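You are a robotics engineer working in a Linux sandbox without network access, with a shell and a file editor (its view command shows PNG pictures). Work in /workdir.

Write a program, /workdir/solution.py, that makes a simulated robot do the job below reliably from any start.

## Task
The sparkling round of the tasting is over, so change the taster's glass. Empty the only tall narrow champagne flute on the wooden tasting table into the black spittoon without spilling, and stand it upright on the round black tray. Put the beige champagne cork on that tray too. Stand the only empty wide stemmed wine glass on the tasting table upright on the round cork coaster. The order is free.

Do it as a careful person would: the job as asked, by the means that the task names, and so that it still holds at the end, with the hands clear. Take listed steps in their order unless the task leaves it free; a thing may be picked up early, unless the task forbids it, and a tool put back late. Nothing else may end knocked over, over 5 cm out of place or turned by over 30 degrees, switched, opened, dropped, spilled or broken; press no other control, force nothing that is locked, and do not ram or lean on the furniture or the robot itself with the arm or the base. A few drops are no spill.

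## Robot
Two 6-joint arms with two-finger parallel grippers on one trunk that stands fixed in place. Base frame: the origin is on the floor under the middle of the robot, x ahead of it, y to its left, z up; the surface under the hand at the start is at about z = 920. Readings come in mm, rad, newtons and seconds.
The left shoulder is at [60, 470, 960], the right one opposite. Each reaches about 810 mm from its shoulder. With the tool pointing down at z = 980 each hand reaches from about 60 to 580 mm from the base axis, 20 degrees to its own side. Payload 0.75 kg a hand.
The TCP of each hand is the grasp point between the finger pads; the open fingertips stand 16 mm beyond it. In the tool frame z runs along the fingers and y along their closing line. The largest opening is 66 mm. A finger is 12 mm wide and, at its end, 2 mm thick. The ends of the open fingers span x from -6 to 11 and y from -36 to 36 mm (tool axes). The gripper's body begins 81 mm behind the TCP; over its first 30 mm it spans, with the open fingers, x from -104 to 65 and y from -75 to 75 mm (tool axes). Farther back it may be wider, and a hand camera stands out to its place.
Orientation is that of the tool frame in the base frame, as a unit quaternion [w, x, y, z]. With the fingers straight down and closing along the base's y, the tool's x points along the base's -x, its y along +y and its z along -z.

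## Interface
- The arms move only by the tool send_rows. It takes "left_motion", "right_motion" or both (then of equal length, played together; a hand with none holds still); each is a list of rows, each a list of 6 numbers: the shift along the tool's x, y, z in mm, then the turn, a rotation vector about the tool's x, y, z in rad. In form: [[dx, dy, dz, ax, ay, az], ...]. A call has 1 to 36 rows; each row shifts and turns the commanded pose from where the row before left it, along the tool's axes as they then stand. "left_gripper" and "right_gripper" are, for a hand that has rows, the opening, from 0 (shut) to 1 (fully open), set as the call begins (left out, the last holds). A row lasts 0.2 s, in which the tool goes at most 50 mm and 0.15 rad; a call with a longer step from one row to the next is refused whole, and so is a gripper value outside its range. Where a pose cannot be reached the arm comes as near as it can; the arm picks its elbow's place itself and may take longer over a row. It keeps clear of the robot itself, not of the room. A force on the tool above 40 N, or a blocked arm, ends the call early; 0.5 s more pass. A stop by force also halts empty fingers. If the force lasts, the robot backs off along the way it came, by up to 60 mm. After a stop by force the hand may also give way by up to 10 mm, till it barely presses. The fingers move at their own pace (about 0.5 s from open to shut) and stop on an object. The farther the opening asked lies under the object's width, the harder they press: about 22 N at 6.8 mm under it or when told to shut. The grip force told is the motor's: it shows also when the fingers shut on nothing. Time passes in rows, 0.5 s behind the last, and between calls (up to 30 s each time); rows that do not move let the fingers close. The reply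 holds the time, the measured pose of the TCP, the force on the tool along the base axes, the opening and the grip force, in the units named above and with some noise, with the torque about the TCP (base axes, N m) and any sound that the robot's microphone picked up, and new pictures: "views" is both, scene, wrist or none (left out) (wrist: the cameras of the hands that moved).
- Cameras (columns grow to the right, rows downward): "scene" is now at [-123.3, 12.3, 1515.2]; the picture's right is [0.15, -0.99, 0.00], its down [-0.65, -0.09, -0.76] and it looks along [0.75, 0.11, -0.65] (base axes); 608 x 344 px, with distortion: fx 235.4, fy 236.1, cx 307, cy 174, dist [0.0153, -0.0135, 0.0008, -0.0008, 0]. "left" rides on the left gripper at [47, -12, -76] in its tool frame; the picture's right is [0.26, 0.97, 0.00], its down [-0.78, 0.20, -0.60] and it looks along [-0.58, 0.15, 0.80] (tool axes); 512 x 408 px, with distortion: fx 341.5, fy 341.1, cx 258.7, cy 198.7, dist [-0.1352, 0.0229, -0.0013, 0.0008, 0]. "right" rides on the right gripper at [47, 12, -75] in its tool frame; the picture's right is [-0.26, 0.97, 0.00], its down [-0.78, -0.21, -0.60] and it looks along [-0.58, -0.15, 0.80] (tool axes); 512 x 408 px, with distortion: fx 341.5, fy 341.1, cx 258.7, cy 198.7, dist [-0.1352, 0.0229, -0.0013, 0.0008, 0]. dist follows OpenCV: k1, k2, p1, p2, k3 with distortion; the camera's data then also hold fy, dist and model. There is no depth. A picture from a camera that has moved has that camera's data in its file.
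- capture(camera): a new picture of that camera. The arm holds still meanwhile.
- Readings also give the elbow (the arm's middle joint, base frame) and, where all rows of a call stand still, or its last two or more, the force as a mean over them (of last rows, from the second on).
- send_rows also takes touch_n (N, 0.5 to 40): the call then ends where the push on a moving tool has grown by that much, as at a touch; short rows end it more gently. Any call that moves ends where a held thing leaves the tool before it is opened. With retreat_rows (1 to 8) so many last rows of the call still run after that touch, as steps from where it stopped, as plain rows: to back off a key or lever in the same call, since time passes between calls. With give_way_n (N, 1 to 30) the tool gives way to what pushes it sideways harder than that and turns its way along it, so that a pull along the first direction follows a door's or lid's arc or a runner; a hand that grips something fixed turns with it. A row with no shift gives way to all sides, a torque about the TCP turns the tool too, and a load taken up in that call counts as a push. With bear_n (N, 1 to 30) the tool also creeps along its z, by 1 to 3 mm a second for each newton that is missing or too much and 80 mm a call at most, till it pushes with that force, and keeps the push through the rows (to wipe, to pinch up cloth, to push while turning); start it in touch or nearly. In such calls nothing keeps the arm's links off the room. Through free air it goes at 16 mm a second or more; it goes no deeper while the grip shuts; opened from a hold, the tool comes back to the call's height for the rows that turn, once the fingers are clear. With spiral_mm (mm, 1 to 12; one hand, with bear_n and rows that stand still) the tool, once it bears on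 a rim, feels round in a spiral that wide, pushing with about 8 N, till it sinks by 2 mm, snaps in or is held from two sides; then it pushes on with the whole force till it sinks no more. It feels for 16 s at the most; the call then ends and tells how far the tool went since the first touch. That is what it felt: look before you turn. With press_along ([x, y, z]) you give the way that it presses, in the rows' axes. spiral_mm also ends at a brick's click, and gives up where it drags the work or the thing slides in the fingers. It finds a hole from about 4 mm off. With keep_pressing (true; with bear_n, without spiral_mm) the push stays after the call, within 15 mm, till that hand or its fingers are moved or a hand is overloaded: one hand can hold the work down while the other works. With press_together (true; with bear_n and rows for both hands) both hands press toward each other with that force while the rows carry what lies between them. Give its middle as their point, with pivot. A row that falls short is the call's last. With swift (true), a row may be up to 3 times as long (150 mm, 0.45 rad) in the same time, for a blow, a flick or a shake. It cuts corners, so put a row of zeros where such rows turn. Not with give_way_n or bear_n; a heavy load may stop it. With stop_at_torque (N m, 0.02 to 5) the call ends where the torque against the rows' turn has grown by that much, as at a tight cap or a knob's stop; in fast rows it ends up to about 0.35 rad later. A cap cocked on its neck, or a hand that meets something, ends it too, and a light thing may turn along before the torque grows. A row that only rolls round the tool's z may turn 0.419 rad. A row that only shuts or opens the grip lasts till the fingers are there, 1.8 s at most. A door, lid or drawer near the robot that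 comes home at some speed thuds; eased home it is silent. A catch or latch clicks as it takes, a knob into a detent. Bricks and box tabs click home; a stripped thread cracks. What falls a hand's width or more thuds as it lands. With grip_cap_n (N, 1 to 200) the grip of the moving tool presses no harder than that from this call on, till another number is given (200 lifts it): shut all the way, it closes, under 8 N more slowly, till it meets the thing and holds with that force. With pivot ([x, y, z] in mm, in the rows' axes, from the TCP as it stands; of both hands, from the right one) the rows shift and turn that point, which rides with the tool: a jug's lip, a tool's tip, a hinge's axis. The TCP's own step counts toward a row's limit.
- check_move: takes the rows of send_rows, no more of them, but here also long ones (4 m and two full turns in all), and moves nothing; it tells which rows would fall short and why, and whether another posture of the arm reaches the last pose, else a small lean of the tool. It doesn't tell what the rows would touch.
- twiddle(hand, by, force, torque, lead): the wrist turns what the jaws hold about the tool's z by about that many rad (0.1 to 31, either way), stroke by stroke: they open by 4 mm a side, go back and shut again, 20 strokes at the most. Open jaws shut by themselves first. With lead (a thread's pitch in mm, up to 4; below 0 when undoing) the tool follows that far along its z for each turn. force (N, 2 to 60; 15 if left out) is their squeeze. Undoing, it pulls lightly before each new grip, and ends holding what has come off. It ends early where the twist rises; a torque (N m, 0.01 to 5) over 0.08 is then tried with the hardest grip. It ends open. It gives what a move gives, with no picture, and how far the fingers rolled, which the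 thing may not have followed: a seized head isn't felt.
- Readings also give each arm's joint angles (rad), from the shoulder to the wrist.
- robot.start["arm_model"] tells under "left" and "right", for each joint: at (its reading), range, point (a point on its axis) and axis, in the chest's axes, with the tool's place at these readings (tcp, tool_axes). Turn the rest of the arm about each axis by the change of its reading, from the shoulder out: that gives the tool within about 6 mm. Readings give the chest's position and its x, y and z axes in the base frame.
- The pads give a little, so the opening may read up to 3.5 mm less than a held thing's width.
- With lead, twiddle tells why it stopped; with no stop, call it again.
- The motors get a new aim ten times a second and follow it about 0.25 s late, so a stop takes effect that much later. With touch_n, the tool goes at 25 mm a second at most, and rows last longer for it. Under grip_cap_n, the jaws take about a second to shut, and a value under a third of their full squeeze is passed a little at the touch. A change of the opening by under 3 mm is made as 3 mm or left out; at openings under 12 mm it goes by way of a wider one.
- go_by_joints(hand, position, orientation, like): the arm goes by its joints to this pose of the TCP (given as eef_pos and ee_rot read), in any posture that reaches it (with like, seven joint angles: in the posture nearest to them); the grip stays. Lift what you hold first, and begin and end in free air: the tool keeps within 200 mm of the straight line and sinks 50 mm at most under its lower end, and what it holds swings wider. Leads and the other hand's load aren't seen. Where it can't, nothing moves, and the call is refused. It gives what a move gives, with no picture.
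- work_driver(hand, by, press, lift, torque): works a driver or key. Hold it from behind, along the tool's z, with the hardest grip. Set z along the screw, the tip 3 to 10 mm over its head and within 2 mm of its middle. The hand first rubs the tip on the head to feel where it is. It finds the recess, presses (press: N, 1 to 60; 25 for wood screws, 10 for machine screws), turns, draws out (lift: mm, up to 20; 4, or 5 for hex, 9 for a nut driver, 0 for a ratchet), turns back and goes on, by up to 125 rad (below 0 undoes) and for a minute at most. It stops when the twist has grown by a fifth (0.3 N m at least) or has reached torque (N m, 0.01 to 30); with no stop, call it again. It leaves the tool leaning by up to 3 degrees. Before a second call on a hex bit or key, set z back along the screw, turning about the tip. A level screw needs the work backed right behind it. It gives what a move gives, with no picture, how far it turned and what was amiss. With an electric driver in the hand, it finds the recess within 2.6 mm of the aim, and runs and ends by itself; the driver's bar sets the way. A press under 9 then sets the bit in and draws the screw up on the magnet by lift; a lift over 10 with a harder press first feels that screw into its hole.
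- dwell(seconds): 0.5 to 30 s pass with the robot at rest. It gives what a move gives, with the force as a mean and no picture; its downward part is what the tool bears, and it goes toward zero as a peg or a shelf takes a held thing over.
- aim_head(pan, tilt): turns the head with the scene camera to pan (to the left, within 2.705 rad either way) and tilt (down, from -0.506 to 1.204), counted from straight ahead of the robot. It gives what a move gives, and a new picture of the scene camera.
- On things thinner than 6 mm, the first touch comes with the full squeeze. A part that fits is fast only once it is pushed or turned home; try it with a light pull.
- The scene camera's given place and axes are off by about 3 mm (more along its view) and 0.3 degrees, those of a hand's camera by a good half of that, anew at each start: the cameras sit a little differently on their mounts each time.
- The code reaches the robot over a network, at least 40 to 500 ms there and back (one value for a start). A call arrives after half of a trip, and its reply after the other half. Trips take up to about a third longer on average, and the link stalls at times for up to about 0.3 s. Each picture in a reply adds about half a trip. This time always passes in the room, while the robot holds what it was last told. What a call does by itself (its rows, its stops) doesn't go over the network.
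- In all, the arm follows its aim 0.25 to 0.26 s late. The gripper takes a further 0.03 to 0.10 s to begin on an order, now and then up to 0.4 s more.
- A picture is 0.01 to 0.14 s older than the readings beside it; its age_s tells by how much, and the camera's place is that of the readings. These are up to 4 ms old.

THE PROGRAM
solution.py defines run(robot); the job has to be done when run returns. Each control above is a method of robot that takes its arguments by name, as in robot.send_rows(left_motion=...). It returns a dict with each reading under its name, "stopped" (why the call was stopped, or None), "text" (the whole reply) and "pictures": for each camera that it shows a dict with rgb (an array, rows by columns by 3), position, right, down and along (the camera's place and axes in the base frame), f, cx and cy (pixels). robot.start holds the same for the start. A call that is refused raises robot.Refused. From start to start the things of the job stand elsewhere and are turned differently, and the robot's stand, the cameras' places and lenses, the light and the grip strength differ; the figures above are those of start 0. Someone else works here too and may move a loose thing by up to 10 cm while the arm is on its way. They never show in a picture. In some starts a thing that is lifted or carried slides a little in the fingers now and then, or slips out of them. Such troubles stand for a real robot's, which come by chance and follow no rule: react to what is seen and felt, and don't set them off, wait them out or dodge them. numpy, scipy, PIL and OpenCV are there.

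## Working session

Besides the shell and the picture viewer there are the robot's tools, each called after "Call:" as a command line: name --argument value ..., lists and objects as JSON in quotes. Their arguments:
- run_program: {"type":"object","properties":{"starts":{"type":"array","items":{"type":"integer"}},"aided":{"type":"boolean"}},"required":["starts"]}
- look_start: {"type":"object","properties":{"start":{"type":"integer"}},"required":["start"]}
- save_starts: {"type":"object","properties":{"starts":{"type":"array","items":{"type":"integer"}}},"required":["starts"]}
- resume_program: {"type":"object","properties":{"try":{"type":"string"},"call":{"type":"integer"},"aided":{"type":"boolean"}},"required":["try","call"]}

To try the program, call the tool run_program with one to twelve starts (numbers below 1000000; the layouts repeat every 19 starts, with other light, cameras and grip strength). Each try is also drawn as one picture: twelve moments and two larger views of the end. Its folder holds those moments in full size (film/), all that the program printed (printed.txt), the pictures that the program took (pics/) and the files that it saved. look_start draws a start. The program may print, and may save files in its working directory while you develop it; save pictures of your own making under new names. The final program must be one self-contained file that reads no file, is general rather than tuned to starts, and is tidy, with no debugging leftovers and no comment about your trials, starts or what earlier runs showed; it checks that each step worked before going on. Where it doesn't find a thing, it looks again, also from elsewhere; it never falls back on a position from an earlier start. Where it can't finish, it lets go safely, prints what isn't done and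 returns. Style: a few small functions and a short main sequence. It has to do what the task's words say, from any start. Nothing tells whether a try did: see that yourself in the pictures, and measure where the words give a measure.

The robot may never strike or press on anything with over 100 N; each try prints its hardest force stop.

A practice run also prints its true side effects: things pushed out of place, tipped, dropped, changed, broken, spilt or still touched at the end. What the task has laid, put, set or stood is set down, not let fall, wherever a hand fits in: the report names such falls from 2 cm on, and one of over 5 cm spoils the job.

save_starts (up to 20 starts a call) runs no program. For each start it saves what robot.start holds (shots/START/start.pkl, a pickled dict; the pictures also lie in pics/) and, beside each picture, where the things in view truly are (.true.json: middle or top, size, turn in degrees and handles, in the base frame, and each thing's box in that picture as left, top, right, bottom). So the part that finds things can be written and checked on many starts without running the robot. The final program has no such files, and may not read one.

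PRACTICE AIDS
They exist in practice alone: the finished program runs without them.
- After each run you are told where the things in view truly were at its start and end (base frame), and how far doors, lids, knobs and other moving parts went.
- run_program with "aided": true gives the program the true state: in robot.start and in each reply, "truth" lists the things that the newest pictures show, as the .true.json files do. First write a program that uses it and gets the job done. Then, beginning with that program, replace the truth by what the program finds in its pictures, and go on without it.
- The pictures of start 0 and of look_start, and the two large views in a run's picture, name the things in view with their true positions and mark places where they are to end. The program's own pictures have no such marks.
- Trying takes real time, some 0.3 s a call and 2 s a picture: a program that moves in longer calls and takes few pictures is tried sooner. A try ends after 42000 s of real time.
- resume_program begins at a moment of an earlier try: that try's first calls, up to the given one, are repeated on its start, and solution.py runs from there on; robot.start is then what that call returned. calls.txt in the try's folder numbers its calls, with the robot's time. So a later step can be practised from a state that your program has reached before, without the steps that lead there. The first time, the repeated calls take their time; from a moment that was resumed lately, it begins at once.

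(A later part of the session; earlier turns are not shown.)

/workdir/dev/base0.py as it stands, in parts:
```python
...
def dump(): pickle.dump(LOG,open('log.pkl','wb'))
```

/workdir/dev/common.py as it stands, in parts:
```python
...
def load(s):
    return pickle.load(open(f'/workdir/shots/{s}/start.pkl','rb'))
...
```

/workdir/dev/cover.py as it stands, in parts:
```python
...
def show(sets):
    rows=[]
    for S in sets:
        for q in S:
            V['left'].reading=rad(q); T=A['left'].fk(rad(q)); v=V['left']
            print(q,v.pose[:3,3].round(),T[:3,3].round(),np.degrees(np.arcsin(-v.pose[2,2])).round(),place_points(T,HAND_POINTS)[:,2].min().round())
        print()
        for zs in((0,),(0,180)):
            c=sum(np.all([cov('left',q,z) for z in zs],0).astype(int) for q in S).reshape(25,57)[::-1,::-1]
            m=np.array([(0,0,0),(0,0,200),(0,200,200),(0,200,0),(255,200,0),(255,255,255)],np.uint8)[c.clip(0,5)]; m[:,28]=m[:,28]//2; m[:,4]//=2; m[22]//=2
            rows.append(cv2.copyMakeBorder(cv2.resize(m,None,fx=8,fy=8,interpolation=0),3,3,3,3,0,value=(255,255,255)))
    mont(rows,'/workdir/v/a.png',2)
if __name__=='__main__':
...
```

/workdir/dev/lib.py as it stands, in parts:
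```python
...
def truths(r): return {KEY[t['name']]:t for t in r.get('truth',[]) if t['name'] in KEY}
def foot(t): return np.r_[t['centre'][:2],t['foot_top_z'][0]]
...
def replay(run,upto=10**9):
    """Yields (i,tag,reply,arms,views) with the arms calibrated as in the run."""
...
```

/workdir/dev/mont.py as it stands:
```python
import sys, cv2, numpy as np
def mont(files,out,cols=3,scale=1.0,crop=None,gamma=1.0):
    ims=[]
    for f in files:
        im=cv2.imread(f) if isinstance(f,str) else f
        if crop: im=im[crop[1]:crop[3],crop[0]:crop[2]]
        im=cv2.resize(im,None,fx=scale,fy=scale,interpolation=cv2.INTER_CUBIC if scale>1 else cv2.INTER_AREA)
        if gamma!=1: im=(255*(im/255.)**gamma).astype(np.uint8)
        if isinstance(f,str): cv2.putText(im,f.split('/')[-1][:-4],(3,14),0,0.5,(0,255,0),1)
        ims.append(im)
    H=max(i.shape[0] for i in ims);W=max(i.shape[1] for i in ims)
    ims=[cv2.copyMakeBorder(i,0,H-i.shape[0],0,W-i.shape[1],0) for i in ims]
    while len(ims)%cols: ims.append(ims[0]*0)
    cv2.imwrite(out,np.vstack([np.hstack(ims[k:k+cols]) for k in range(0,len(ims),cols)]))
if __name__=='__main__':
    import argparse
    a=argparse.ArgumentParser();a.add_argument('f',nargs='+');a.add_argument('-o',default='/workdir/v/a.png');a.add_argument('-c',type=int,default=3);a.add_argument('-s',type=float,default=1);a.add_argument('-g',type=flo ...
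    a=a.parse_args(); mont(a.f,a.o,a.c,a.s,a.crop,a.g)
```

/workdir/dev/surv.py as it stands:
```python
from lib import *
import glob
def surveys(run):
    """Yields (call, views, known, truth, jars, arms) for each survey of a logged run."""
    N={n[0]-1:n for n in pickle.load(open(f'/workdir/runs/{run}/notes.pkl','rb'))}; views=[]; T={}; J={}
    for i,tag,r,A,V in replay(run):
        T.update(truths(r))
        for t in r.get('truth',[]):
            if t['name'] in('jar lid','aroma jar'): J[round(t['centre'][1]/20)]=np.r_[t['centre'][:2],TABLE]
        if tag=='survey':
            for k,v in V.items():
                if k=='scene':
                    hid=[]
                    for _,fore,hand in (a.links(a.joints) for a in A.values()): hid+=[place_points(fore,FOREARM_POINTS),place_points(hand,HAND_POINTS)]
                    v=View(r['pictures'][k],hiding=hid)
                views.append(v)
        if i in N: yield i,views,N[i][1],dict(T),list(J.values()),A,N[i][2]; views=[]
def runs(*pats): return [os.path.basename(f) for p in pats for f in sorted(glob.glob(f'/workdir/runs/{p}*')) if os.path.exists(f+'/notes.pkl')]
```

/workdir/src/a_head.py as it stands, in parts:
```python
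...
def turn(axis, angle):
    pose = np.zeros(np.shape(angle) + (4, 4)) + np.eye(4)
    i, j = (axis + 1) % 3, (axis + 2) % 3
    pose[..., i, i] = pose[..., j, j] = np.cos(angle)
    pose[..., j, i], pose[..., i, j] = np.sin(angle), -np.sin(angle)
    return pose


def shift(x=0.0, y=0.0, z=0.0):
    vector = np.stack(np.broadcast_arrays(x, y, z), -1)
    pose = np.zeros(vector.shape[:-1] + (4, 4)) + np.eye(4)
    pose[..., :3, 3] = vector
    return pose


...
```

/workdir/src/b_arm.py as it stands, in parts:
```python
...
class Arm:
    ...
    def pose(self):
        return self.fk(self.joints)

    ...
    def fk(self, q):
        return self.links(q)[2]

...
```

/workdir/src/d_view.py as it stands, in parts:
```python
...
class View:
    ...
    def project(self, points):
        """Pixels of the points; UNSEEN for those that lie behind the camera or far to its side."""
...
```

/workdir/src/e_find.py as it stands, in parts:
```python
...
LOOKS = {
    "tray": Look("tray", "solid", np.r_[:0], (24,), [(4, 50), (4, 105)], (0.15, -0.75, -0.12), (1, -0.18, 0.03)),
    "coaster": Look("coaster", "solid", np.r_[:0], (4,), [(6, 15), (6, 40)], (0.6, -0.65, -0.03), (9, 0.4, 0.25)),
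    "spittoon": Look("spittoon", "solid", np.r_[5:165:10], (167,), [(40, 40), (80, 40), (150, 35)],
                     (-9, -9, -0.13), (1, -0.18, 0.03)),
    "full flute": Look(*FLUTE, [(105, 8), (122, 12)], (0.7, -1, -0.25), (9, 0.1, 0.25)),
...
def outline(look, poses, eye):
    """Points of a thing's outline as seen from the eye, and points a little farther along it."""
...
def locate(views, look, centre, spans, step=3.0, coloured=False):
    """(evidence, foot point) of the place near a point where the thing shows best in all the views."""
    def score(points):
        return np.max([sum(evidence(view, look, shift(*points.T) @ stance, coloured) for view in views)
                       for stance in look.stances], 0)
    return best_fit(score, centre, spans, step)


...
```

Call:
run_program --starts '[18,1,3,4]' --aided true

```text
start 18: the program ran to its end; ended at 1577 s after 490 calls; force stops 5, the hardest at 43 N; side effects: white glass tipped; picture: runs/023_start18/film.png
truly, at the start (base frame, mm): champagne flute middle [440.0, -124.0, 1028.0], turned 154.0 degrees; spittoon middle [622.0, -128.0, 1003.0], turned -73.0 degrees; round tray middle [526.0, -392.0, 932.0], turned 179.0 degrees; champagne cork middle [270.0, -129.0, 944.0], turned 79.0 degrees; white wine glass middle [429.0, 106.0, 1026.0], turned -40.0 degrees; coaster middle [289.0, 21.0, 923.0], turned -162.0 degrees; jar lid middle [564.0, 387.0, 981.0], turned -101.0 degrees; aroma jar middle [564.0, 387.0, 952.0], turned -101.0 degrees; jar lid middle [566.0, 309.0, 981.0], turned -92.0 degrees; aroma jar middle [566.0, 309.0, 952.0], turned -92.0 degrees; dark chocolate middle [571.0, -607.0, 933.0], turned 109.0 degrees; dark chocolate middle [559.0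, -637.0, 933.0], turned -157.0 degrees; small dish middle [580.0, -628.0, 930.0], turned -90.0 degrees; jar lid middle [564.0, 231.0, 981.0], turned -94.0 degrees; right table drawer middle [464.0, -528.0, 799.0], slid to 0.0 (shut 0.0, open 340.0); dark chocolate middle [601.0, -619.0, 933.0], turned 23.0 degrees
truly, at the end (base frame, mm): champagne flute middle [522.0, -381.0, 1033.0], turned 109.0 degrees; spittoon middle [649.0, -111.0, 1003.0], turned -83.0 degrees; round tray middle [526.0, -392.0, 932.0], turned 179.0 degrees; champagne cork middle [257.0, -160.0, 934.0], turned 138.0 degrees; white wine glass middle [312.0, -172.0, 957.0], turned -134.0 degrees; coaster middle [288.0, 22.0, 923.0], turned -163.0 degrees; jar lid middle [564.0, 387.0, 981.0], turned -101.0 degrees; jar lid middle [566.0, 309.0, 981.0], turned -92.0 degrees; aroma jar middle [564.0, 387.0, 952.0], turned -101.0 degrees; aroma jar middle [566.0, 309.0, 952.0], turned -92.0 degrees; dark chocolate middle [571.0, -607.0, 933.0], turned 109.0 degrees; jar lid middle [564.0, 231.0, 981.0], turned -94.0 degrees; dark chocolate middle [559.0, -637.0, 933.0], turned -157.0 degrees; small dish middle [580.0, -628.0, 930.0], turned -90.0 degrees; dark chocolate middle [601.0, -619.0, 933.0], turned 23.0 degrees; dark chocolate middle [589.0, -649.0, 933.0], turned -66.0 degrees
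truly, parts that move: right table drawer slides from 0 (shut) to 340 (open) mm: 0 at the start, 0 to 0 on the way, 0 at the end; left table drawer slides from 0 (shut) to 340 (open) mm: 0 at the start, 0 to 0 on the way, 0 at the end
.0, 1223.0] 83
EVENT 265 fallen cork fetch/withdraw/park glass [296.0, -207.0, 1223.0] [391.0, -523.0, 1260.0] 85
Trouble: the right arm stopped: stopped in row 3 (right hand): the force on the tool passed its limit at 42 N (the readings are from after the stop); the commanded pose is now the measured one
S312 j5 tray[-6. -2.] spittoon[-10.  -8.] flute[-7. -4.] fallen cork[-5. -3.]t86 glass todo fallen cork
EVENT 313 fallen cork fetch glass [394.0, -521.0, 1260.0] [286.0, -205.0, 1232.0] 82
EVENT 314 fallen cork fetch glass [286.0, -205.0, 1232.0] [290.0, -208.0, 1020.0] 83
EVENT 318 fallen cork fetch glass [287.0, -208.0, 1016.0] [303.0, -194.0, 978.0] 83
EVENT 321 fallen cork fetch glass [303.0, -196.0, 975.0] [308.0, -176.0, 957.0] 82
EVENT 324 fallen cork fetch/withdraw glass [308.0, -175.0, 957.0] [298.0, -206.0, 1225.0] 82
EVENT 325 fallen cork fetch/withdraw/park glass [298.0, -206.0, 1225.0] [395.0, -524.0, 1261.0] 84
Trouble: the right arm stopped: stopped in row 4 (right hand): the force on the tool passed its limit at 40 N (the readings are from after the stop); the commanded pose is now the measured one
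S372 j5 tray[-7. -2.] spittoon[-11.  -9.] flute[-7. -4.] fallen cork[-4. -4.]t86 glass todo fallen cork
EVENT 372 fallen cork fetch/park glass [397.0, -520.0, 1258.0] [394.0, -522.0, 1268.0] 84
EVENT 373 fallen cork fetch glass [394.0, -522.0, 1268.0] [291.0, -201.0, 1226.0] 81
EVENT 374 fallen cork fetch glass [291.0, -201.0, 1226.0] [292.0, -204.0, 1021.0] 83
EVENT 379 fallen cork fetch glass [291.0, -204.0, 1020.0] [308.0, -190.0, 978.0] 83
EVENT 382 fallen cork fetch glass [306.0, -193.0, 978.0] [311.0, -171.0, 957.0] 82
EVENT 385 fallen cork fetch/withdraw glass [311.0, -171.0, 957.0] [308.0, -182.0, 957.0] 82
Trouble: the right arm stopped: stopped in row 3 (right hand): the force on the tool passed its limit at 40 N (the readings are from after the stop); the commanded pose is now the measured one
S433 j5 tray[-7. -2.] spittoon[-12. -10.] flute[-7. -4.] fallen cork[-4. -4.]t86 glass todo fallen cork
EVENT 440 fallen cork fetch glass [308.0, -182.0, 957.0] [315.0, -166.0, 957.0] 83
Trouble: the right arm stopped: stopped in row 2 (right hand): the force on the tool passed its limit at 40 N (the readings are from after the stop); the commanded pose is now the measured one
S491 j5 tray[-7. -2.] spittoon[-11.  -9.] flute[-6. -4.] fallen cork[-4. -3.]t86 glass todo fallen cork
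Not done: ['fallen cork'] - not found: ['glass']
calls 491 cpu 528

start 1: the program ran to its end; ended at 991 s after 313 calls; force stops 0; side effects: none; picture: runs/023_start1/film.png
truly, at the start (base frame, mm): champagne flute middle [395.0, 118.0, 1028.0], turned -114.0 degrees; spittoon middle [612.0, 205.0, 1003.0], turned 174.0 degrees; round tray middle [560.0, -107.0, 932.0], turned -9.0 degrees; champagne cork middle [305.0, 75.0, 944.0], turned -68.0 degrees; white wine glass middle [459.0, 271.0, 1026.0], turned -1.0 degrees; coaster middle [349.0, 230.0, 923.0], turned -90.0 degrees; jar lid middle [582.0, 489.0, 981.0], turned -94.0 degrees; jar lid middle [579.0, 411.0, 981.0], turned -87.0 degrees; jar lid middle [585.0, 567.0, 981.0], turned -92.0 degrees; aroma jar middle [582.0, 489.0, 952.0], turned -94.0 degrees; aroma jar middle [579.0, 411.0, 952.0], turned -87.0 degrees; jar lid middle [581.0, 333.0, 981.0], turned -96.0 degrees; aroma jar middle [585.0, 567.0, 952.0], turned -92.0 degrees; dark chocolate middle [578.0, -379.0, 933.0], turned -157.0 degrees; jar lid middle [583.0, 645.0, 981.0], turned -101.0 degrees; aroma jar middle [581.0, 333.0, 952.0], turned -96.0 degrees
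truly, at the end (base frame, mm): champagne flute middle [558.0, -89.0, 1032.0], turned -109.0 degrees; spittoon middle [612.0, 205.0, 1003.0], turned 174.0 degrees; round tray middle [560.0, -107.0, 932.0], turned -10.0 degrees; champagne cork middle [568.0, -191.0, 939.0], turned 117.0 degrees; white wine glass middle [341.0, 223.0, 1032.0], turned -19.0 degrees; coaster middle [349.0, 230.0, 923.0], turned -90.0 degrees; jar lid middle [582.0, 489.0, 981.0], turned -94.0 degrees; jar lid middle [579.0, 411.0, 981.0], turned -87.0 degrees; jar lid middle [585.0, 567.0, 981.0], turned -92.0 degrees; jar lid middle [581.0, 333.0, 981.0], turned -96.0 degrees; aroma jar middle [582.0, 489.0, 952.0], turned -94.0 degrees; aroma jar middle [579.0, 411.0, 952.0], turned -87.0 degrees; jar lid middle [583.0, 645.0, 981.0], turned -101.0 degrees; aroma jar middle [585.0, 567.0, 952.0], turned -92.0 degrees; aroma jar middle [581.0, 333.0, 952.0], turned -96.0 degrees; dark chocolate middle [578.0, -379.0, 933.0], turned -157.0 degrees
truly, parts that move: right table drawer slides from 0 (shut) to 340 (open) mm: 0 at the start, 0 to 0 on the way, 0 at the end; left table drawer slides from 0 (shut) to 340 (open) mm: 0 at the start, 0 to 0 on the way, 0 at the end
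S48 j4 glass[ 9. -3.] todo full flute glass cork
SHIFT spittoon [  8. -42.]
  H 62 full flute l [-0.  5.  2.] t 1 w 52.7 d 10
  MOVED 68 spittoon [620. 214.] [612.0, 205.0, 1003.0]
  H 86 flute l [-4.  7.  2.] t 4 w 51.3 d 6
S134 j4 todo glass cork
SHIFT coaster [-54.  -7.]
  MOVED 152 coaster [346. 230.] [349.0, 230.0, 923.0]
S201 j4 glass[ 5. -1.] todo cork
INJECT 220 0.22370970107789448 cork [374.0, 75.0, 935.0] 85 0.0
Trouble: the cork has slipped out of the fingers
S248 j4 fallen cork[ 1. -0.]t85 todo fallen cork
  H 261 fallen cork r [-2. -3.  7.] t 85 w 21.1 d 0
  H 265 fallen cork r [-4. -2.  5.] t 85 w 21.1 d 0
S314 j4 glass[ 5. -2.] fallen cork[-2.  1.]t85 todo
Not done: nothing - not found: nothing
calls 314 cpu 145

start 3: the program ran to its end; ended at 899 s after 323 calls; force stops 0; side effects: none; picture: runs/023_start3/film.png
truly, at the start (base frame, mm): champagne flute middle [337.0, 57.0, 1028.0], turned -59.0 degrees; spittoon middle [505.0, 25.0, 1003.0], turned 87.0 degrees; round tray middle [496.0, -255.0, 932.0], turned 91.0 degrees; champagne cork middle [361.0, -44.0, 944.0], turned -69.0 degrees; white wine glass middle [425.0, 258.0, 1026.0], turned -173.0 degrees; coaster middle [290.0, 190.0, 923.0], turned 61.0 degrees; jar lid middle [564.0, 498.0, 981.0], turned -101.0 degrees; jar lid middle [566.0, 420.0, 981.0], turned -92.0 degrees; aroma jar middle [564.0, 498.0, 952.0], turned -101.0 degrees; jar lid middle [564.0, 342.0, 981.0], turned -94.0 degrees; aroma jar middle [566.0, 420.0, 952.0], turned -92.0 degrees; dark chocolate middle [559.0, -526.0, 933.0], turned -157.0 degrees; dark chocolate middle [571.0, -496.0, 933.0], turned 109.0 degrees; aroma jar middle [564.0, 342.0, 952.0], turned -94.0 degrees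; small dish middle [580.0, -517.0, 930.0], turned -90.0 degrees; dark chocolate middle [589.0, -538.0, 933.0], turned -66.0 degrees
truly, at the end (base frame, mm): champagne flute middle [431.0, -284.0, 1033.0], turned -66.0 degrees; spittoon middle [505.0, 25.0, 1003.0], turned 87.0 degrees; round tray middle [496.0, -255.0, 932.0], turned 91.0 degrees; champagne cork middle [533.0, -250.0, 948.0], turned -93.0 degrees; white wine glass middle [294.0, 189.0, 1032.0], turned 159.0 degrees; coaster middle [291.0, 189.0, 923.0], turned 61.0 degrees; jar lid middle [564.0, 498.0, 981.0], turned -101.0 degrees; jar lid middle [566.0, 420.0, 981.0], turned -92.0 degrees; jar lid middle [564.0, 342.0, 981.0], turned -94.0 degrees; aroma jar middle [564.0, 498.0, 952.0], turned -101.0 degrees; aroma jar middle [566.0, 420.0, 952.0], turned -92.0 degrees; dark chocolate middle [559.0, -526.0, 933.0], turned -157.0 degrees; dark chocolate middle [571.0, -496.0, 933.0], turned 109.0 degrees; aroma jar middle [564.0, 342.0, 952.0], turned -94.0 degrees; jar lid middle [560.0, 264.0, 981.0], turned -87.0 degrees; small dish middle [580.0, -517.0, 930.0], turned -90.0 degrees
truly, parts that move: right table drawer slides from 0 (shut) to 340 (open) mm: 0 at the start, 0 to 0 on the way, 0 at the end; left table drawer slides from 0 (shut) to 340 (open) mm: 0 at the start, 0 to 0 on the way, 0 at the end
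S48 j5 todo full flute glass cork
SHIFT coaster [57. 10.]
  H 62 glass l [-1.  4.  7.] t 0 w 7.0 d 0
  H 64 glass l [1. 3. 7.] t 0 w 7.0 d 0
  MOVED 68 coaster [292. 194.] [290.0, 190.0, 923.0]
S116 j5 todo full flute cork
INJECT 136 0.3503399631163526 cork [370.0, -52.0, 944.0] 0 0.0
Trouble: the cork has slipped out of the fingers
S164 j5 todo full flute cork
  H 180 cork r [ 7.  2. -3.] t 0 w 27.9 d 0
  H 184 cork r [ 7.  0. -4.] t 0 w 27.9 d 0
S236 j5 todo full flute
SHIFT spittoon [-13.  84.]
  H 252 full flute r [ 5. -7.  1.] t 0 w 52.4 d 12
  H 254 full flute r [ 7. -6.  1.] t 4 w 52.4 d 2
  MOVED 258 spittoon [506.  25.] [505.0, 25.0, 1003.0]
  H 262 full flute r [ 5. -7.  1.] t 4 w 52.4 d 1
S324 j5 todo
Not done: nothing - not found: nothing
calls 324 cpu 156

start 4: the program ran to its end; ended at 1033 s after 360 calls; force stops 0; side effects: none; picture: runs/023_start4/film.png
truly, at the start (base frame, mm): champagne flute middle [368.0, 220.0, 1028.0], turned -20.0 degrees; spittoon middle [687.0, 243.0, 1003.0], turned -88.0 degrees; round tray middle [515.0, -79.0, 932.0], turned -167.0 degrees; champagne cork middle [296.0, 41.0, 944.0], turned 164.0 degrees; white wine glass middle [495.0, 214.0, 1026.0], turned -99.0 degrees; coaster middle [292.0, 384.0, 923.0], turned 135.0 degrees; jar lid middle [560.0, 440.0, 981.0], turned -87.0 degrees; jar lid middle [564.0, 518.0, 981.0], turned -94.0 degrees; jar lid middle [562.0, 362.0, 981.0], turned -96.0 degrees; aroma jar middle [560.0, 440.0, 952.0], turned -87.0 degrees; aroma jar middle [564.0, 518.0, 952.0], turned -94.0 degrees; jar lid middle [566.0, 596.0, 981.0], turned -92.0 degrees; aroma jar middle [562.0, 362.0, 952.0], turned -96.0 degrees; tumbler middle [570.0, -580.0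, 966.0], turned -90.0 degrees; aroma jar middle [566.0, 596.0, 952.0], turned -92.0 degrees; dark chocolate middle [559.0, -350.0, 933.0], turned -157.0 degrees
truly, at the end (base frame, mm): champagne flute middle [530.0, -33.0, 1032.0], turned 55.0 degrees; spittoon middle [687.0, 243.0, 1003.0], turned -88.0 degrees; round tray middle [505.0, -73.0, 932.0], turned -170.0 degrees; champagne cork middle [468.0, -144.0, 939.0], turned -36.0 degrees; white wine glass middle [283.0, 384.0, 1032.0], turned -37.0 degrees; coaster middle [293.0, 384.0, 923.0], turned 134.0 degrees; jar lid middle [560.0, 440.0, 981.0], turned -87.0 degrees; jar lid middle [564.0, 518.0, 981.0], turned -94.0 degrees; jar lid middle [562.0, 362.0, 981.0], turned -96.0 degrees; jar lid middle [566.0, 596.0, 981.0], turned -92.0 degrees; aroma jar middle [560.0, 440.0, 952.0], turned -87.0 degrees; aroma jar middle [564.0, 518.0, 952.0], turned -94.0 degrees; tumbler middle [570.0, -580.0, 966.0], turned -90.0 degrees; aroma jar middle [562.0, 362.0, 952.0], turned -96.0 degrees; aroma jar middle [566.0, 596.0, 952.0], turned -92.0 degrees; dark chocolate middle [559.0, -350.0, 933.0], turned -157.0 degrees
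truly, parts that move: left table drawer slides from 0 (shut) to 340 (open) mm: 0 at the start, 0 to 0 on the way, 0 at the end; right table drawer slides from 0 (shut) to 340 (open) mm: 0 at the start, 0 to 0 on the way, 0 at the end
S48 j3 tray[-7. -5.] todo full flute glass cork
SHIFT spittoon [-25. -40.]
  H 59 full flute l [-4. -4.  1.] t 0 w 54.0 d 14
Trouble: there is no way to take the full flute on
S103 j3 tray[-8. -4.] full flute[-3. -5.] todo full flute glass cork
  H 115 full flute l [ 1. -5. -2.] t 3 w 52.2 d 15
S185 j3 tray[-8. -4.] todo glass cork
SHIFT coaster [ -4. -77.]
  H 196 glass l [ 7. -3. -0.] t 1 w 5.9 d 0
  H 198 glass l [ 6. -1.  1.] t 1 w 5.9 d 0
  MOVED 202 coaster [288. 381.] [292.0, 384.0, 923.0]
S251 j3 tray[-8. -4.] todo cork
INJECT 267 0.10213432130774885 cork [287.0, 107.0, 935.0] 85 0.0
Trouble: the cork has slipped out of the fingers
S295 j3 fallen cork[4. 0.]t85 todo fallen cork
  H 308 fallen cork r [-5.  3. 11.] t 88 w 28.1 d 0
  H 312 fallen cork r [-7. -2.  8.] t 86 w 28.1 d 0
EVENT 335 fallen cork set_down/withdraw/grip flute [538.0, -36.0, 1032.0] [530.0, -32.0, 1032.0] 0
EVENT 335 fallen cork set_down/withdraw/grip tray [516.0, -78.0, 932.0] [506.0, -73.0, 932.0] 0
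S361 j3 fallen cork[-9. -4.]t85 todo
Not done: nothing - not found: nothing
calls 361 cpu 188
```

```bash
cd /workdir && head -c 3500 runs/023_start18/printed.txt
```

```text
S48 j4 tray[-9. -3.] spittoon[-11.  -9.] full flute[-3. -4.] cork[-5. -5.] todo full flute glass cork
SHIFT spittoon [27. 31.]
  H 61 full flute r [  1. -10.   7.] t 2 w 52.4 d 23
  H 64 full flute r [ -0. -12.   9.] t 3 w 52.4 d 5
EVENT 74 full flute pour spittoon [622.0, -128.0, 1003.0] [617.0, -120.0, 1015.0] 19
EVENT 75 full flute pour spittoon [617.0, -120.0, 1015.0] [647.0, -112.0, 1003.0] 0
  H 83 flute r [ -3. -10.   6.] t 3 w 52.2 d 5
S128 j4 tray[-9. -3.] spittoon[-12.  -9.] flute[-8. -5.] cork[-5. -5.] todo glass cork
SHIFT coaster [ 45. -60.]
  H 141 glass l [-12.   0.  33.] t 1 w 7.1 d 0
Trouble: the left arm stopped: stopped in row 11 (left hand): the held thing left the tool; the commanded pose is now the measured one
S191 j5 tray[-7. -2.] spittoon[-12. -10.] flute[-7. -5.] cork[-6. -6.]t9 glass todo cork
EVENT 199 cork fetch glass [332.0, -152.0, 961.0] [341.0, -138.0, 961.0] 89
EVENT 203 cork fetch/withdraw glass [341.0, -137.0, 961.0] [310.0, -190.0, 957.0] 83
Trouble: the right arm stopped: stopped in row 3 (right hand): the force on the tool passed its limit at 43 N (the readings are from after the stop); the commanded pose is now the measured one
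S251 j5 tray[-8. -3.] spittoon[-13. -10.] flute[-6. -4.] fallen cork[-5. -4.]t86 glass todo fallen cork
EVENT 261 fallen cork fetch glass [310.0, -190.0, 957.0] [308.0, -179.0, 958.0] 83
EVENT 264 fallen cork fetch/withdraw glass [308.0, -178.0, 958.0] [296.0, -207.0, 1223.0] 83
EVENT 265 fallen cork fetch/withdraw/park glass [296.0, -207.0, 1223.0] [391.0, -523.0, 1260.0] 85
Trouble: the right arm stopped: stopped in row 3 (right hand): the force on the tool passed its limit at 42 N (the readings are from after the stop); the commanded pose is now the measured one
S312 j5 tray[-6. -2.] spittoon[-10.  -8.] flute[-7. -4.] fallen cork[-5. -3.]t86 glass todo fallen cork
EVENT 313 fallen cork fetch glass [394.0, -521.0, 1260.0] [286.0, -205.0, 1232.0] 82
EVENT 314 fallen cork fetch glass [286.0, -205.0, 1232.0] [290.0, -208.0, 1020.0] 83
EVENT 318 fallen cork fetch glass [287.0, -208.0, 1016.0] [303.0, -194.0, 978.0] 83
EVENT 321 fallen cork fetch glass [303.0, -196.0, 975.0] [308.0, -176.0, 957.0] 82
EVENT 324 fallen cork fetch/withdraw glass [308.0, -175.0, 957.0] [298.0, -206.0, 1225.0] 82
EVENT 325 fallen cork fetch/withdraw/park glass [298.0, -206.0, 1225.0] [395.0, -524.0, 1261.0] 84
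Trouble: the right arm stopped: stopped in row 4 (right hand): the force on the tool passed its limit at 40 N (the readings are from after the stop); the commanded pose is now the measured one
S372 j5 tray[-7. -2.] spittoon[-11.  -9.] flute[-7. -4.] fallen cork[-4. -4.]t86 glass todo fallen cork
EVENT 372 fallen cork fetch/park glass [397.0, -520.0, 1258.0] [394.0, -522.0, 1268.0] 84
EVENT 373 fallen cork fetch glass [394.0, -522.0, 1268.0] [291.0, -201.0, 1226.0] 81
EVENT 374 fallen cork fetch glass [291.0, -201.0, 1226.0] [292.0, -204.0, 1021.0] 83
EVENT 379 fallen cork fetch glass [291.0, -204.0, 1020.0] [308.0, -190.0, 978.0] 83
EVENT 382 fallen cork fetch glass [306.0, -193.0, 978.0] [311.0, -171.0, 957.0] 82
EVENT 385 fallen cork fetch/withdraw glass [311.0, -171.0, 957.0] [308.0, -182.0, 957.0] 82
Trouble: the right arm stopped: stopped in row 3 (right hand): the force on the tool passed its limit at 40 N (the readings are from after the stop); the commanded pose is now the measured one
S433 j5 tray[-7. -2.] spittoon[-12. -10.] flute[-7. -4.] fallen cork[-4. -4.]t86 glass todo fallen c
```

View /workdir/runs/023_start18/film.png

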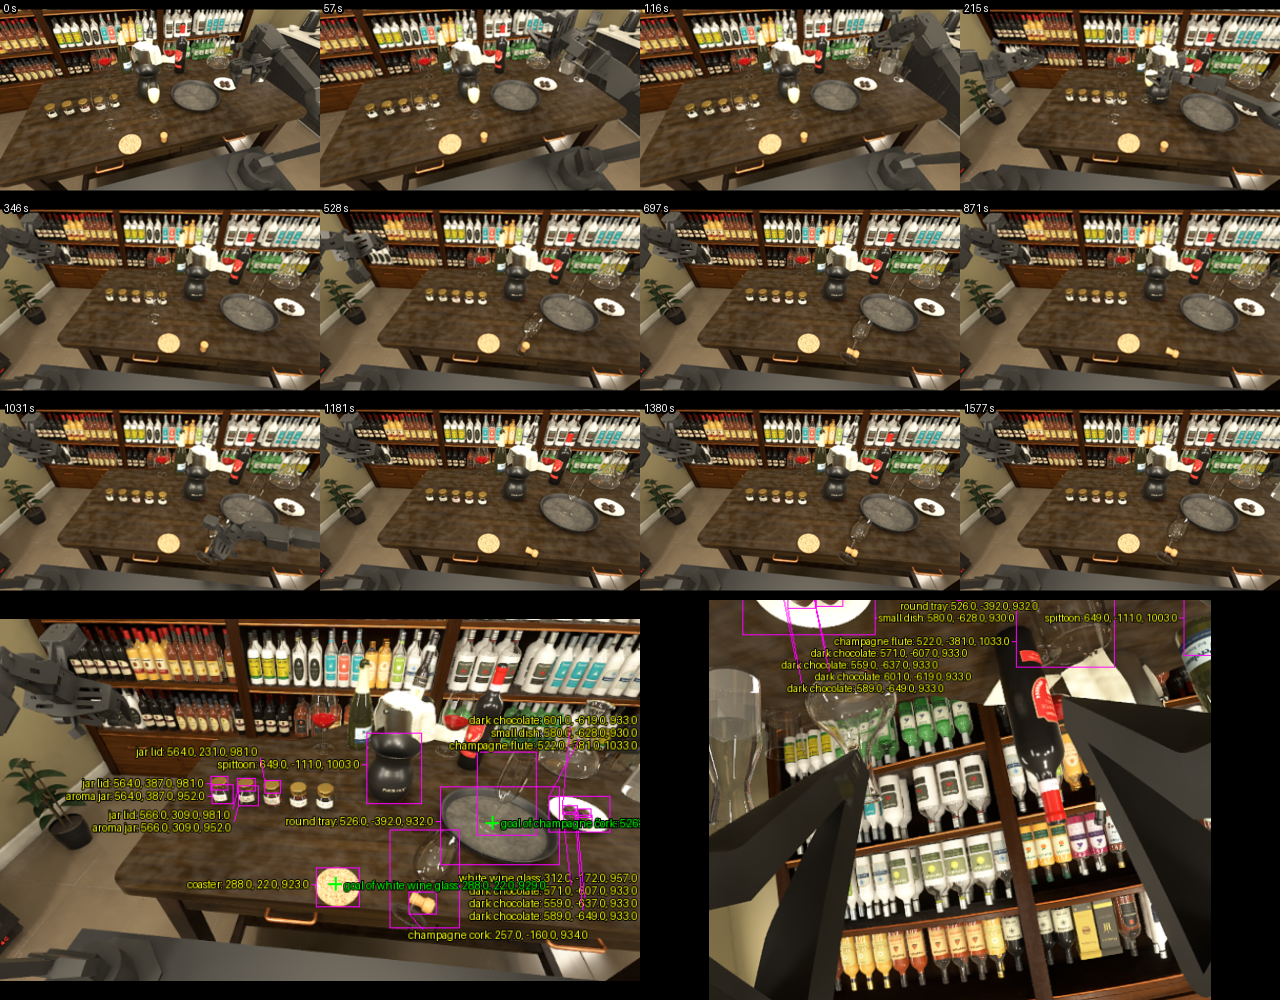

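```bash
cd /workdir/dev && python3 - <<'E'
from lib import *
np.set_printoptions(precision=0,suppress=True,linewidth=200)
ims=[]
for i,tag,r,A,V in replay('023_start18',148):
    T=truths(r)
    if 58<=i<=77:
        a=A['right']; t=T.get('flute'); s=T.get('spittoon')
        print(i,tag,a.pose[:3,3],np.degrees(a.joints),a.width,t and (t['centre'],t['tilt']),s and (s['centre'],s['tilt']),np.array(r['right_wrist_force']))
    if 132<=i<=146:
        a=A['left']; t=T.get('glass')
        print(i,tag,r['clock'],a.pose[:3,3],round(np.degrees(np.arcsin(-a.pose[2,2]))),a.width,r['left_grip_force'],t and (t['centre'],t['tilt']),np.array(r['left_wrist_force']),r['stopped'])
        ims+=[v.rgb[:,:,::-1].copy() for v in V.values()]
    if i==143: print(r['text'][:600])
mont(ims,'/workdir/v/a.png',3,1)
E
```

```text
58 full flute fetch/grip [ 440. -130. 1056.] [  19.  -53.   82.   91.   83. -118.] 53.3 ([440.0, -124.0, 1029.0], 0) ([622.0, -128.0, 1003.0], 0) [-12.  -4.   2.]
59 full flute lift/lift [ 442. -128. 1135.] [  19.  -58.   73.   89.   83. -103.] 52.4 ([442.0, -123.0, 1086.0], 2) ([622.0, -128.0, 1003.0], 0) [ -0.  -0. -11.]
60 full flute lift/lift/check_hold [ 443. -128. 1135.] [  19.  -58.   73.   89.   83. -103.] 52.4 ([442.0, -123.0, 1087.0], 2) ([622.0, -128.0, 1003.0], 0) [  1.   1. -11.]
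61 full flute carry [ 442. -128. 1160.] [ 19. -60.  70.  89.  83. -99.] 52.4 ([442.0, -123.0, 1112.0], 2) ([622.0, -128.0, 1003.0], 0) [  0.   0. -11.]
62 full flute carry [ 503.  -66. 1164.] [  29.  -61.   73.  101.   47. -106.] 52.4 ([503.0, -60.0, 1116.0], 3) ([622.0, -128.0, 1003.0], 0) [-15.  -9.  -7.]
63 full flute carry/check_hold [ 504.  -67. 1163.] [  29.  -61.   73.  101.   46. -106.] 52.4 ([503.0, -59.0, 1116.0], 3) ([622.0, -128.0, 1003.0], 0) [-13.  -7.  -4.]
64 full flute carry/still_there [ 504.  -65. 1164.] [  29.  -61.   73.  101.   47. -106.] 52.4 ([504.0, -59.0, 1116.0], 3) ([622.0, -128.0, 1003.0], 0) [-7. -4. -3.]
65 full flute carry/still_there [ 504.  -65. 1164.] [  29.  -61.   73.  101.   47. -106.] 52.4 ([504.0, -59.0, 1116.0], 3) ([622.0, -128.0, 1003.0], 0) [-7. -4. -3.]
66 full flute carry/still_there/park [ 504.  -65. 1164.] [  29.  -61.   72.  101.   47. -106.] 52.4 ([504.0, -58.0, 1116.0], 3) ([622.0, -128.0, 1003.0], 0) [-5. -3. -2.]
67 full flute carry/still_there [ 504.  -65. 1164.] [  29.  -61.   72.  101.   47. -106.] 52.4 ([504.0, -58.0, 1116.0], 3) ([622.0, -128.0, 1003.0], 0) [-5. -2. -2.]
68 full flute pour [ 504.  -66. 1156.] [  29.  -60.   74.  103.   47. -109.] 52.4 ([504.0, -58.0, 1109.0], 4) ([622.0, -128.0, 1003.0], 0) [1. 1. 4.]
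69 full flute pour [ 559.  -80. 1153.] [ 24. -51.  60.  97.  51. -62.] 52.4 ([533.0, -64.0, 1115.0], 40) ([622.0, -128.0, 1003.0], 0) [-15.  -6.  -4.]
70 full flute pour [ 561.  -80. 1153.] [ 24. -51.  60.  97.  51. -61.] 52.4 ([534.0, -65.0, 1115.0], 40) ([622.0, -128.0, 1003.0], 0) [ 3. -0. -7.]
71 full flute pour [ 561.  -80. 1152.] [ 24. -51.  60.  97.  50. -62.] 52.4 ([534.0, -65.0, 1114.0], 40) ([622.0, -128.0, 1003.0], 0) [23.  8.  0.]
72 full flute pour [ 559.  -80. 1152.] [ 24. -51.  61.  98.  51. -62.] 52.4 ([533.0, -65.0, 1114.0], 41) ([622.0, -128.0, 1003.0], 0) [10.  6. -6.]
73 full flute pour [ 560.  -80. 1153.] [ 24. -51.  60.  98.  51. -62.] 52.4 ([534.0, -65.0, 1115.0], 40) ([622.0, -128.0, 1003.0], 0) [  2.   1. -10.]
74 full flute pour [ 560.  -83. 1153.] [ 24. -52.  61.  99.  51.  -8.] 52.2 ([519.0, -63.0, 1153.0], 95) ([617.0, -120.0, 1015.0], 19) [-19.  -8.  -4.]
75 full flute pour [ 584.  -88. 1178.] [ 22. -48.  49.  92.  52.  26.] 52.2 ([548.0, -70.0, 1194.0], 119) ([647.0, -112.0, 1003.0], 0) [-21.  -8.  -7.]
76 full flute pour [ 584.  -89. 1178.] [ 22. -48.  49.  92.  52.  26.] 52.2 ([548.0, -70.0, 1195.0], 119) ([647.0, -112.0, 1003.0], 0) [-18.  -6.  -5.]
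77 full flute pour [ 525.  -71. 1152.] [ 27. -57.  69. 101.  48. -95.] 52.2 ([516.0, -61.0, 1104.0], 13) ([649.0, -111.0, 1003.0], 0) [20. 10. -1.]
132 glass fetch 412.3 [344. 113. 994.] 23 65.9 0.0 ([429.0, 106.0, 1026.0], 0) [ 1. -2. -5.] None
133 glass fetch 413.1 [344. 113. 994.] 23 65.9 0.0 ([429.0, 106.0, 1026.0], 0) [ 2. -1. -5.] None
134 glass fetch 415.2 [389. 103. 985.] 23 65.9 0.0 ([429.0, 106.0, 1026.0], 0) [-7. 12.  2.] None
135 glass fetch 416.1 [389. 103. 985.] 23 65.9 0.1 ([429.0, 106.0, 1026.0], 0) [-6. 12.  2.] None
136 glass fetch 418.1 [418. 107. 966.] 23 65.9 0.1 ([429.0, 106.0, 1026.0], 0) [-8. 12.  2.] None
137 glass fetch 419.3 [418. 105. 967.] 23 65.9 0.1 ([429.0, 106.0, 1026.0], 0) [-6. 12.  2.] None
138 glass fetch/grip 421.1 [418. 104. 966.] 23 7.1 32.5 ([429.0, 104.0, 1026.0], 0) [-4.  9.  2.] None
139 glass lift/lift 424.2 [ 417.  103. 1048.] 24 7.1 33.3 ([432.0, 102.0, 1079.0], 2) [  3.   0. -10.] None
140 glass lift/lift/check_hold 425.0 [ 418.  103. 1052.] 23 7.1 33.1 ([432.0, 102.0, 1083.0], 1) [  5. -11.  -5.] None
141 glass carry 428.5 [ 329.  -30. 1065.] 22 0.0 26.1 ([379.0, -79.0, 964.0], 91) [ 1. -5.  2.] stopped in row 11 (left hand): the held thing left the tool; the commanded pose is now the measured one
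142 glass put_back/withdraw/grip 430.3 [ 329.  -30. 1064.] 22 65.9 0.0 ([336.0, -148.0, 962.0], 88) [ 1.  2. -2.] None
143 glass put_back/withdraw 434.4 [ 261.   10. 1229.] 22 65.9 0.1 ([332.0, -153.0, 961.0], 89) [ -1.  15. -10.] None
clock: 434.4
left_eef_pos: [259.4, 4.7, 1228.5]
left_ee_rot: [0.531, 0.236, 0.797, -0.167]
left_wrist_force: [-1.1, 15.1, -9.8]
left_moment: [-0.2, -0.15, -0.25]
left_width: 65.9
left_grip_force: 0.1
left_joint angles: [1.443, 0.03, 0.0, 1.386, -0.976, 0.997, 1.101]
left_elbow: [69.1, 402.0, 1257.9]
right_eef_pos: [385.0, -462.4, 1252.7]
right_ee_rot: [0.371, 0.0, 0.928, 0.024]
right_wrist_force: [-1.9, -0.4, -3.4]
right_moment: [-0.01, -0.21, -0.04]
right_width: 65.9
right_grip_force: 0.1
right_joint angles: [-0.009, -0.452, 0.0, 1.531, 0.056, 1.302, -0.005]
right_elbow: [-16.9, -469.1, 1256.
144 glass put_back/withdraw/park 439.2 [ 378.  476. 1256.] 46 65.9 0.0 ([332.0, -153.0, 961.0], 89) [10. -2. 10.] None
145 survey 446.4 [ 328.  517. 1299.] 18 65.9 0.1 ([332.0, -153.0, 961.0], 89) [ 6.  2. 11.] None
146 survey 447.3 [ 328.  518. 1299.] 18 65.9 0.1 ([332.0, -153.0, 961.0], 89) [ 5.  1. 11.] None
```

View /workdir/v/a.png

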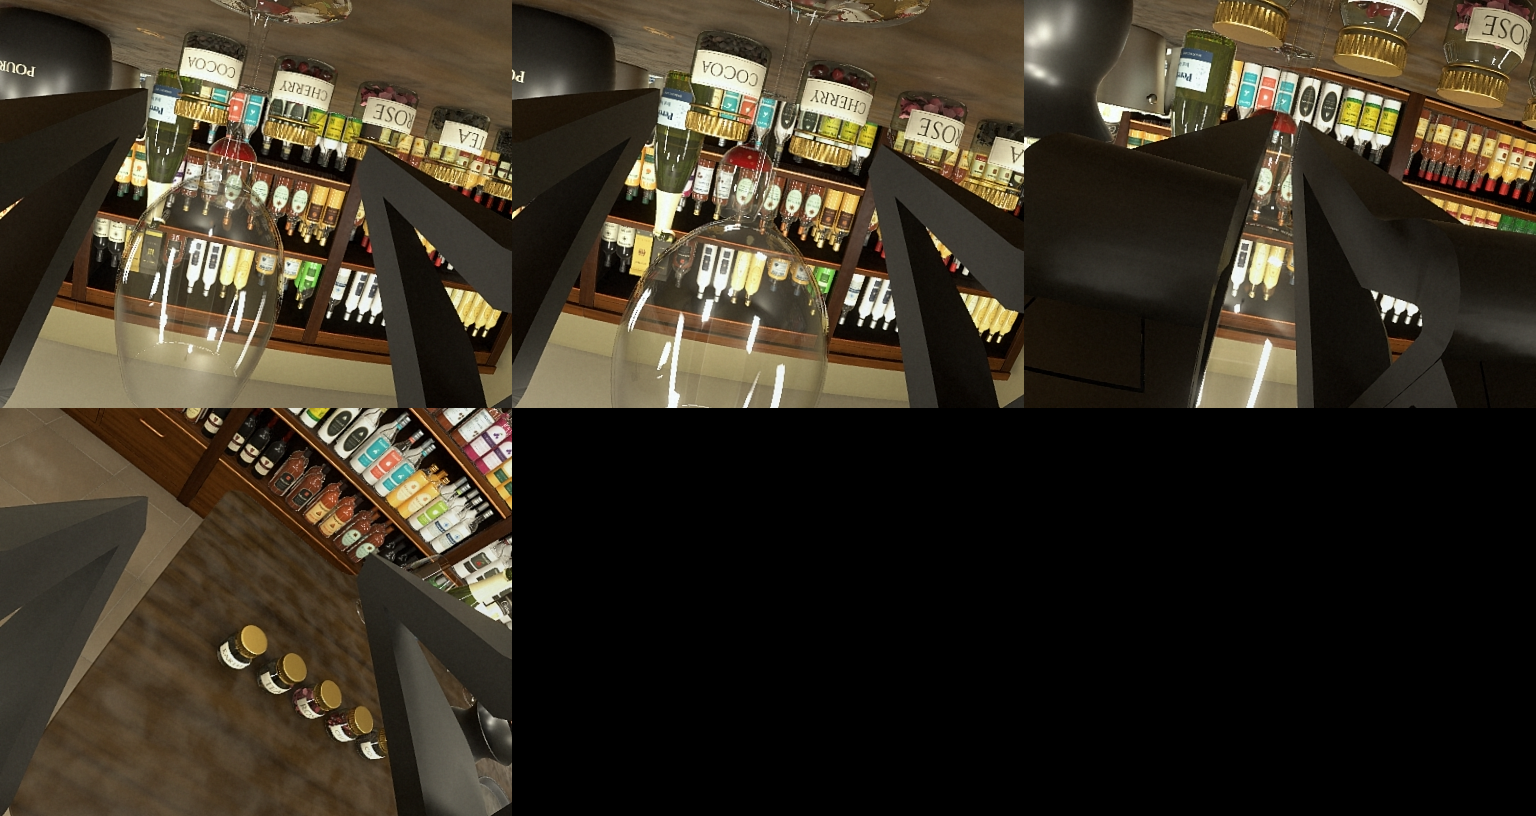

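```bash
cd /workdir/dev && cat > closeups.py <<'E'
from surv import *
out=[]
for run in runs(*sys.argv[2:]):
    S=[(i,views,T,W) for i,views,known,T,J,A,W in surveys(run)]; vs=[]; rec=None; TT={}
    for i,tag,r,A,V in replay(run):
        TT.update(truths(r))
        if tag.endswith('fetch') and V and 'fallen' not in tag:
            vs+=V.values(); name=tag[:-6]
            if len(vs)==2:
                _,views,T,W=[s for s in S if s[0]<i][-1]; a=vs[0].arm
                own=[v for v in views if v.arm and v.arm.name==a.name]; s2,q=locate(own,LOOKS[name],W[name],(12,12,0))
                rec=dict(run=run,name=name,views=vs,own=q,own_score=s2,pool=W[name],true=foot(TT[name.split()[-1]]),held=None); vs=[]
                if TT[name.split()[-1]]['tilt']<3: out.append(rec)
        elif tag.endswith('fetch/grip') and rec: rec['grip_pose']=rec['views'][0].arm.pose; rec['grip_true']=foot(TT[rec['name'].split()[-1]])
        elif tag.endswith('lift/check_hold') and rec and V: rec['held']=list(V.values())[0]; rec['held_true']=TT[rec['name'].split()[-1]]
        elif 'survey' in tag: vs=[]
for rec in out:
    for v in rec['views']+[rec['held']]:
        if v is not None:
            for k in('colours','edges','tones'): v.__dict__.pop(k,None)
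            v.arm.robot=None
pickle.dump(out,open(sys.argv[1],'wb'))
E
(python3 closeups.py /tmp/c1.pkl 017 018 019 & python3 closeups.py /tmp/c2.pkl 021 022 023; wait); cat > t1.py <<'E'
from lib import *
np.set_printoptions(precision=0,suppress=True,linewidth=200)
C=pickle.load(open('/tmp/c1.pkl','rb'))+pickle.load(open('/tmp/c2.pkl','rb')); ims=[]
for c in C:
    if c['name']!='glass': continue
    vs=c['views']; R=vs[0].arm.fk(vs[0].reading+vs[0].arm.offset)[:3,2]; R=turn(Z,np.arctan2(R[1],R[0]))[:3,:3]; t=c['true']
    sc,p=locate(vs,LOOKS['glass'],c['own'],(24,24,6),2); s0,p0=locate(vs,LOOKS['glass'],c['own'],(24,24,0),2)
    print(c['run'],vs[0].arm.name[0],f'{sc:.2f} close',(p-t)@R,f'z0 {s0:.2f}',(p0-t)@R,f"own {c['own_score']:.2f}",((c['own']-t)@R)[:2],'gripped at',((c['grip_pose'][:3,3]-t)@R) if 'grip_pose' in c else '')
    if c['run'] in('023_start18','019_start6','021_start2'):
        for v in vs:
            im=cv2.resize(v.rgb[:,:,::-1],None,fx=2,fy=2,interpolation=cv2.INTER_CUBIC)
            a,b=outline(LOOKS['glass'],shift(*p)[None],v.pose[:3,3])
            for q in v.project((a+b)[0]/2): cv2.circle(im,tuple((2*q+.5).astype(int)),2,(0,255,0),-1)
            ims.append(im[:,200:800])
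mont([ims[i] for i in(0,2,4,1,3,5)],'/workdir/v/a.png',3,0.85)
E
python3 t1.py
```

```text
017_start0 l 0.24 close [-4.  0. -6.] z0 0.13 [-1.  1.  0.] own 0.37 [2. 3.] gripped at [-4.  0. 37.]
017_start102 l 0.24 close [ 3. -4.  3.] z0 0.15 [ 2. -5.  0.] own 0.44 [ 2. -3.] gripped at [ 2. -4. 45.]
017_start108 l 0.20 close [-4. -3. -5.] z0 0.14 [-3. -3.  0.] own 0.41 [1. 4.] gripped at [-6. -3. 38.]
018_start1 l 0.31 close [-1.  7.  3.] z0 0.23 [4. 7. 0.] own 0.42 [1. 3.] gripped at [-2.  8. 43.]
018_start15 l 0.20 close [ 2. -6.  2.] z0 0.16 [ 0. -6.  0.] own 0.24 [3. 0.] gripped at [ 2. -7. 45.]
018_start17 l 0.25 close [-11.  -1.   2.] z0 0.23 [-11.  -1.   0.] own 0.38 [-6.  4.] gripped at [-12.  -1.  43.]
018_start3 l 0.39 close [-3. -0.  1.] z0 0.34 [-2.  0.  0.] own 0.44 [-1. -0.] gripped at [-4.  1. 41.]
018_start4 l 0.26 close [-0. -2. -4.] z0 0.24 [ 3. -2.  0.] own 0.49 [2. 0.] gripped at [-2. -2. 37.]
018_start4 l 0.37 close [-1. -5.  2.] z0 0.32 [ 6. -2.  0.] own 0.16 [-0. -3.] gripped at [-2. -5. 45.]
019_start6 l 0.21 close [-12.  -2.   1.] z0 0.19 [-12.  -3.   0.] own 0.51 [-5. -1.] gripped at [-14.  -4.  41.]
019_start8 l 0.16 close [  3. -12.   2.] z0 0.13 [  2. -12.   0.] own 0.31 [ 11. -12.] gripped at [  3. -12.  44.]
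019_start9 l 0.23 close [-3. -1. -3.] z0 0.18 [-4. -0.  0.] own 0.43 [ 2. -6.] gripped at [-3. -2. 39.]
021_start10 l 0.19 close [-2. -2. -1.] z0 0.15 [-3. -2.  0.] own 0.38 [ 3. -1.] gripped at [-5. -2. 39.]
021_start11 l 0.35 close [-4.  3. -2.] z0 0.27 [-2.  2.  0.] own 0.55 [-1.  3.] gripped at [-6.  4. 42.]
021_start2 l 0.33 close [-11.   0.  -4.] z0 0.32 [-10.   0.   0.] own 0.33 [-8.  0.] gripped at [-12.   0.  40.]
021_start5 l 0.24 close [-1. -2.  3.] z0 0.22 [-2. -3.  0.] own 0.41 [5. 1.] gripped at [-3. -3. 45.]
021_start7 l 0.22 close [ 4. -4.  2.] z0 0.21 [ 1. -4.  0.] own 0.47 [ 5. -7.] gripped at [ 3. -5. 45.]
021_start8 l 0.16 close [ 10. -11.   1.] z0 0.15 [  8. -11.   0.] own 0.33 [10. -9.] gripped at [  7. -10.  42.]
022_start12 l 0.35 close [-6. -0. -4.] z0 0.30 [-2.  1.  0.] own 0.48 [-2.  3.] gripped at [-8. -1. 37.]
022_start13 l 0.22 close [-7. -1. -4.] z0 0.14 [-6. -1.  0.] own 0.54 [ 2. -2.] gripped at [-8. -1. 37.]
022_start14 l 0.22 close [-2. -8. -2.] z0 0.19 [-3. -8.  0.] own 0.36 [ -1. -11.] gripped at [-3. -9. 39.]
022_start16 l 0.22 close [ 6. -2.  3.] z0 0.20 [ 4. -2.  0.] own 0.50 [7. 2.] gripped at [ 4. -2. 45.]
023_start1 l 0.32 close [-2.  7.  3.] z0 0.26 [-7.  5.  0.] own 0.40 [3. 5.] gripped at [-3.  8. 44.]
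023_start18 l 0.19 close [-10.  -1.   4.] z0 0.17 [ 1. -0.  0.] own 0.42 [-4.  5.] gripped at [-11.  -3.  46.]
023_start3 l 0.39 close [-4.  1.  4.] z0 0.34 [-3.  1.  0.] own 0.49 [ 0. -1.] gripped at [-5.  1. 49.]
023_start4 l 0.25 close [ 5.  0. -0.] z0 0.23 [5. 0. 0.] own 0.42 [ 4. -1.] gripped at [ 4. -0. 42.]
```

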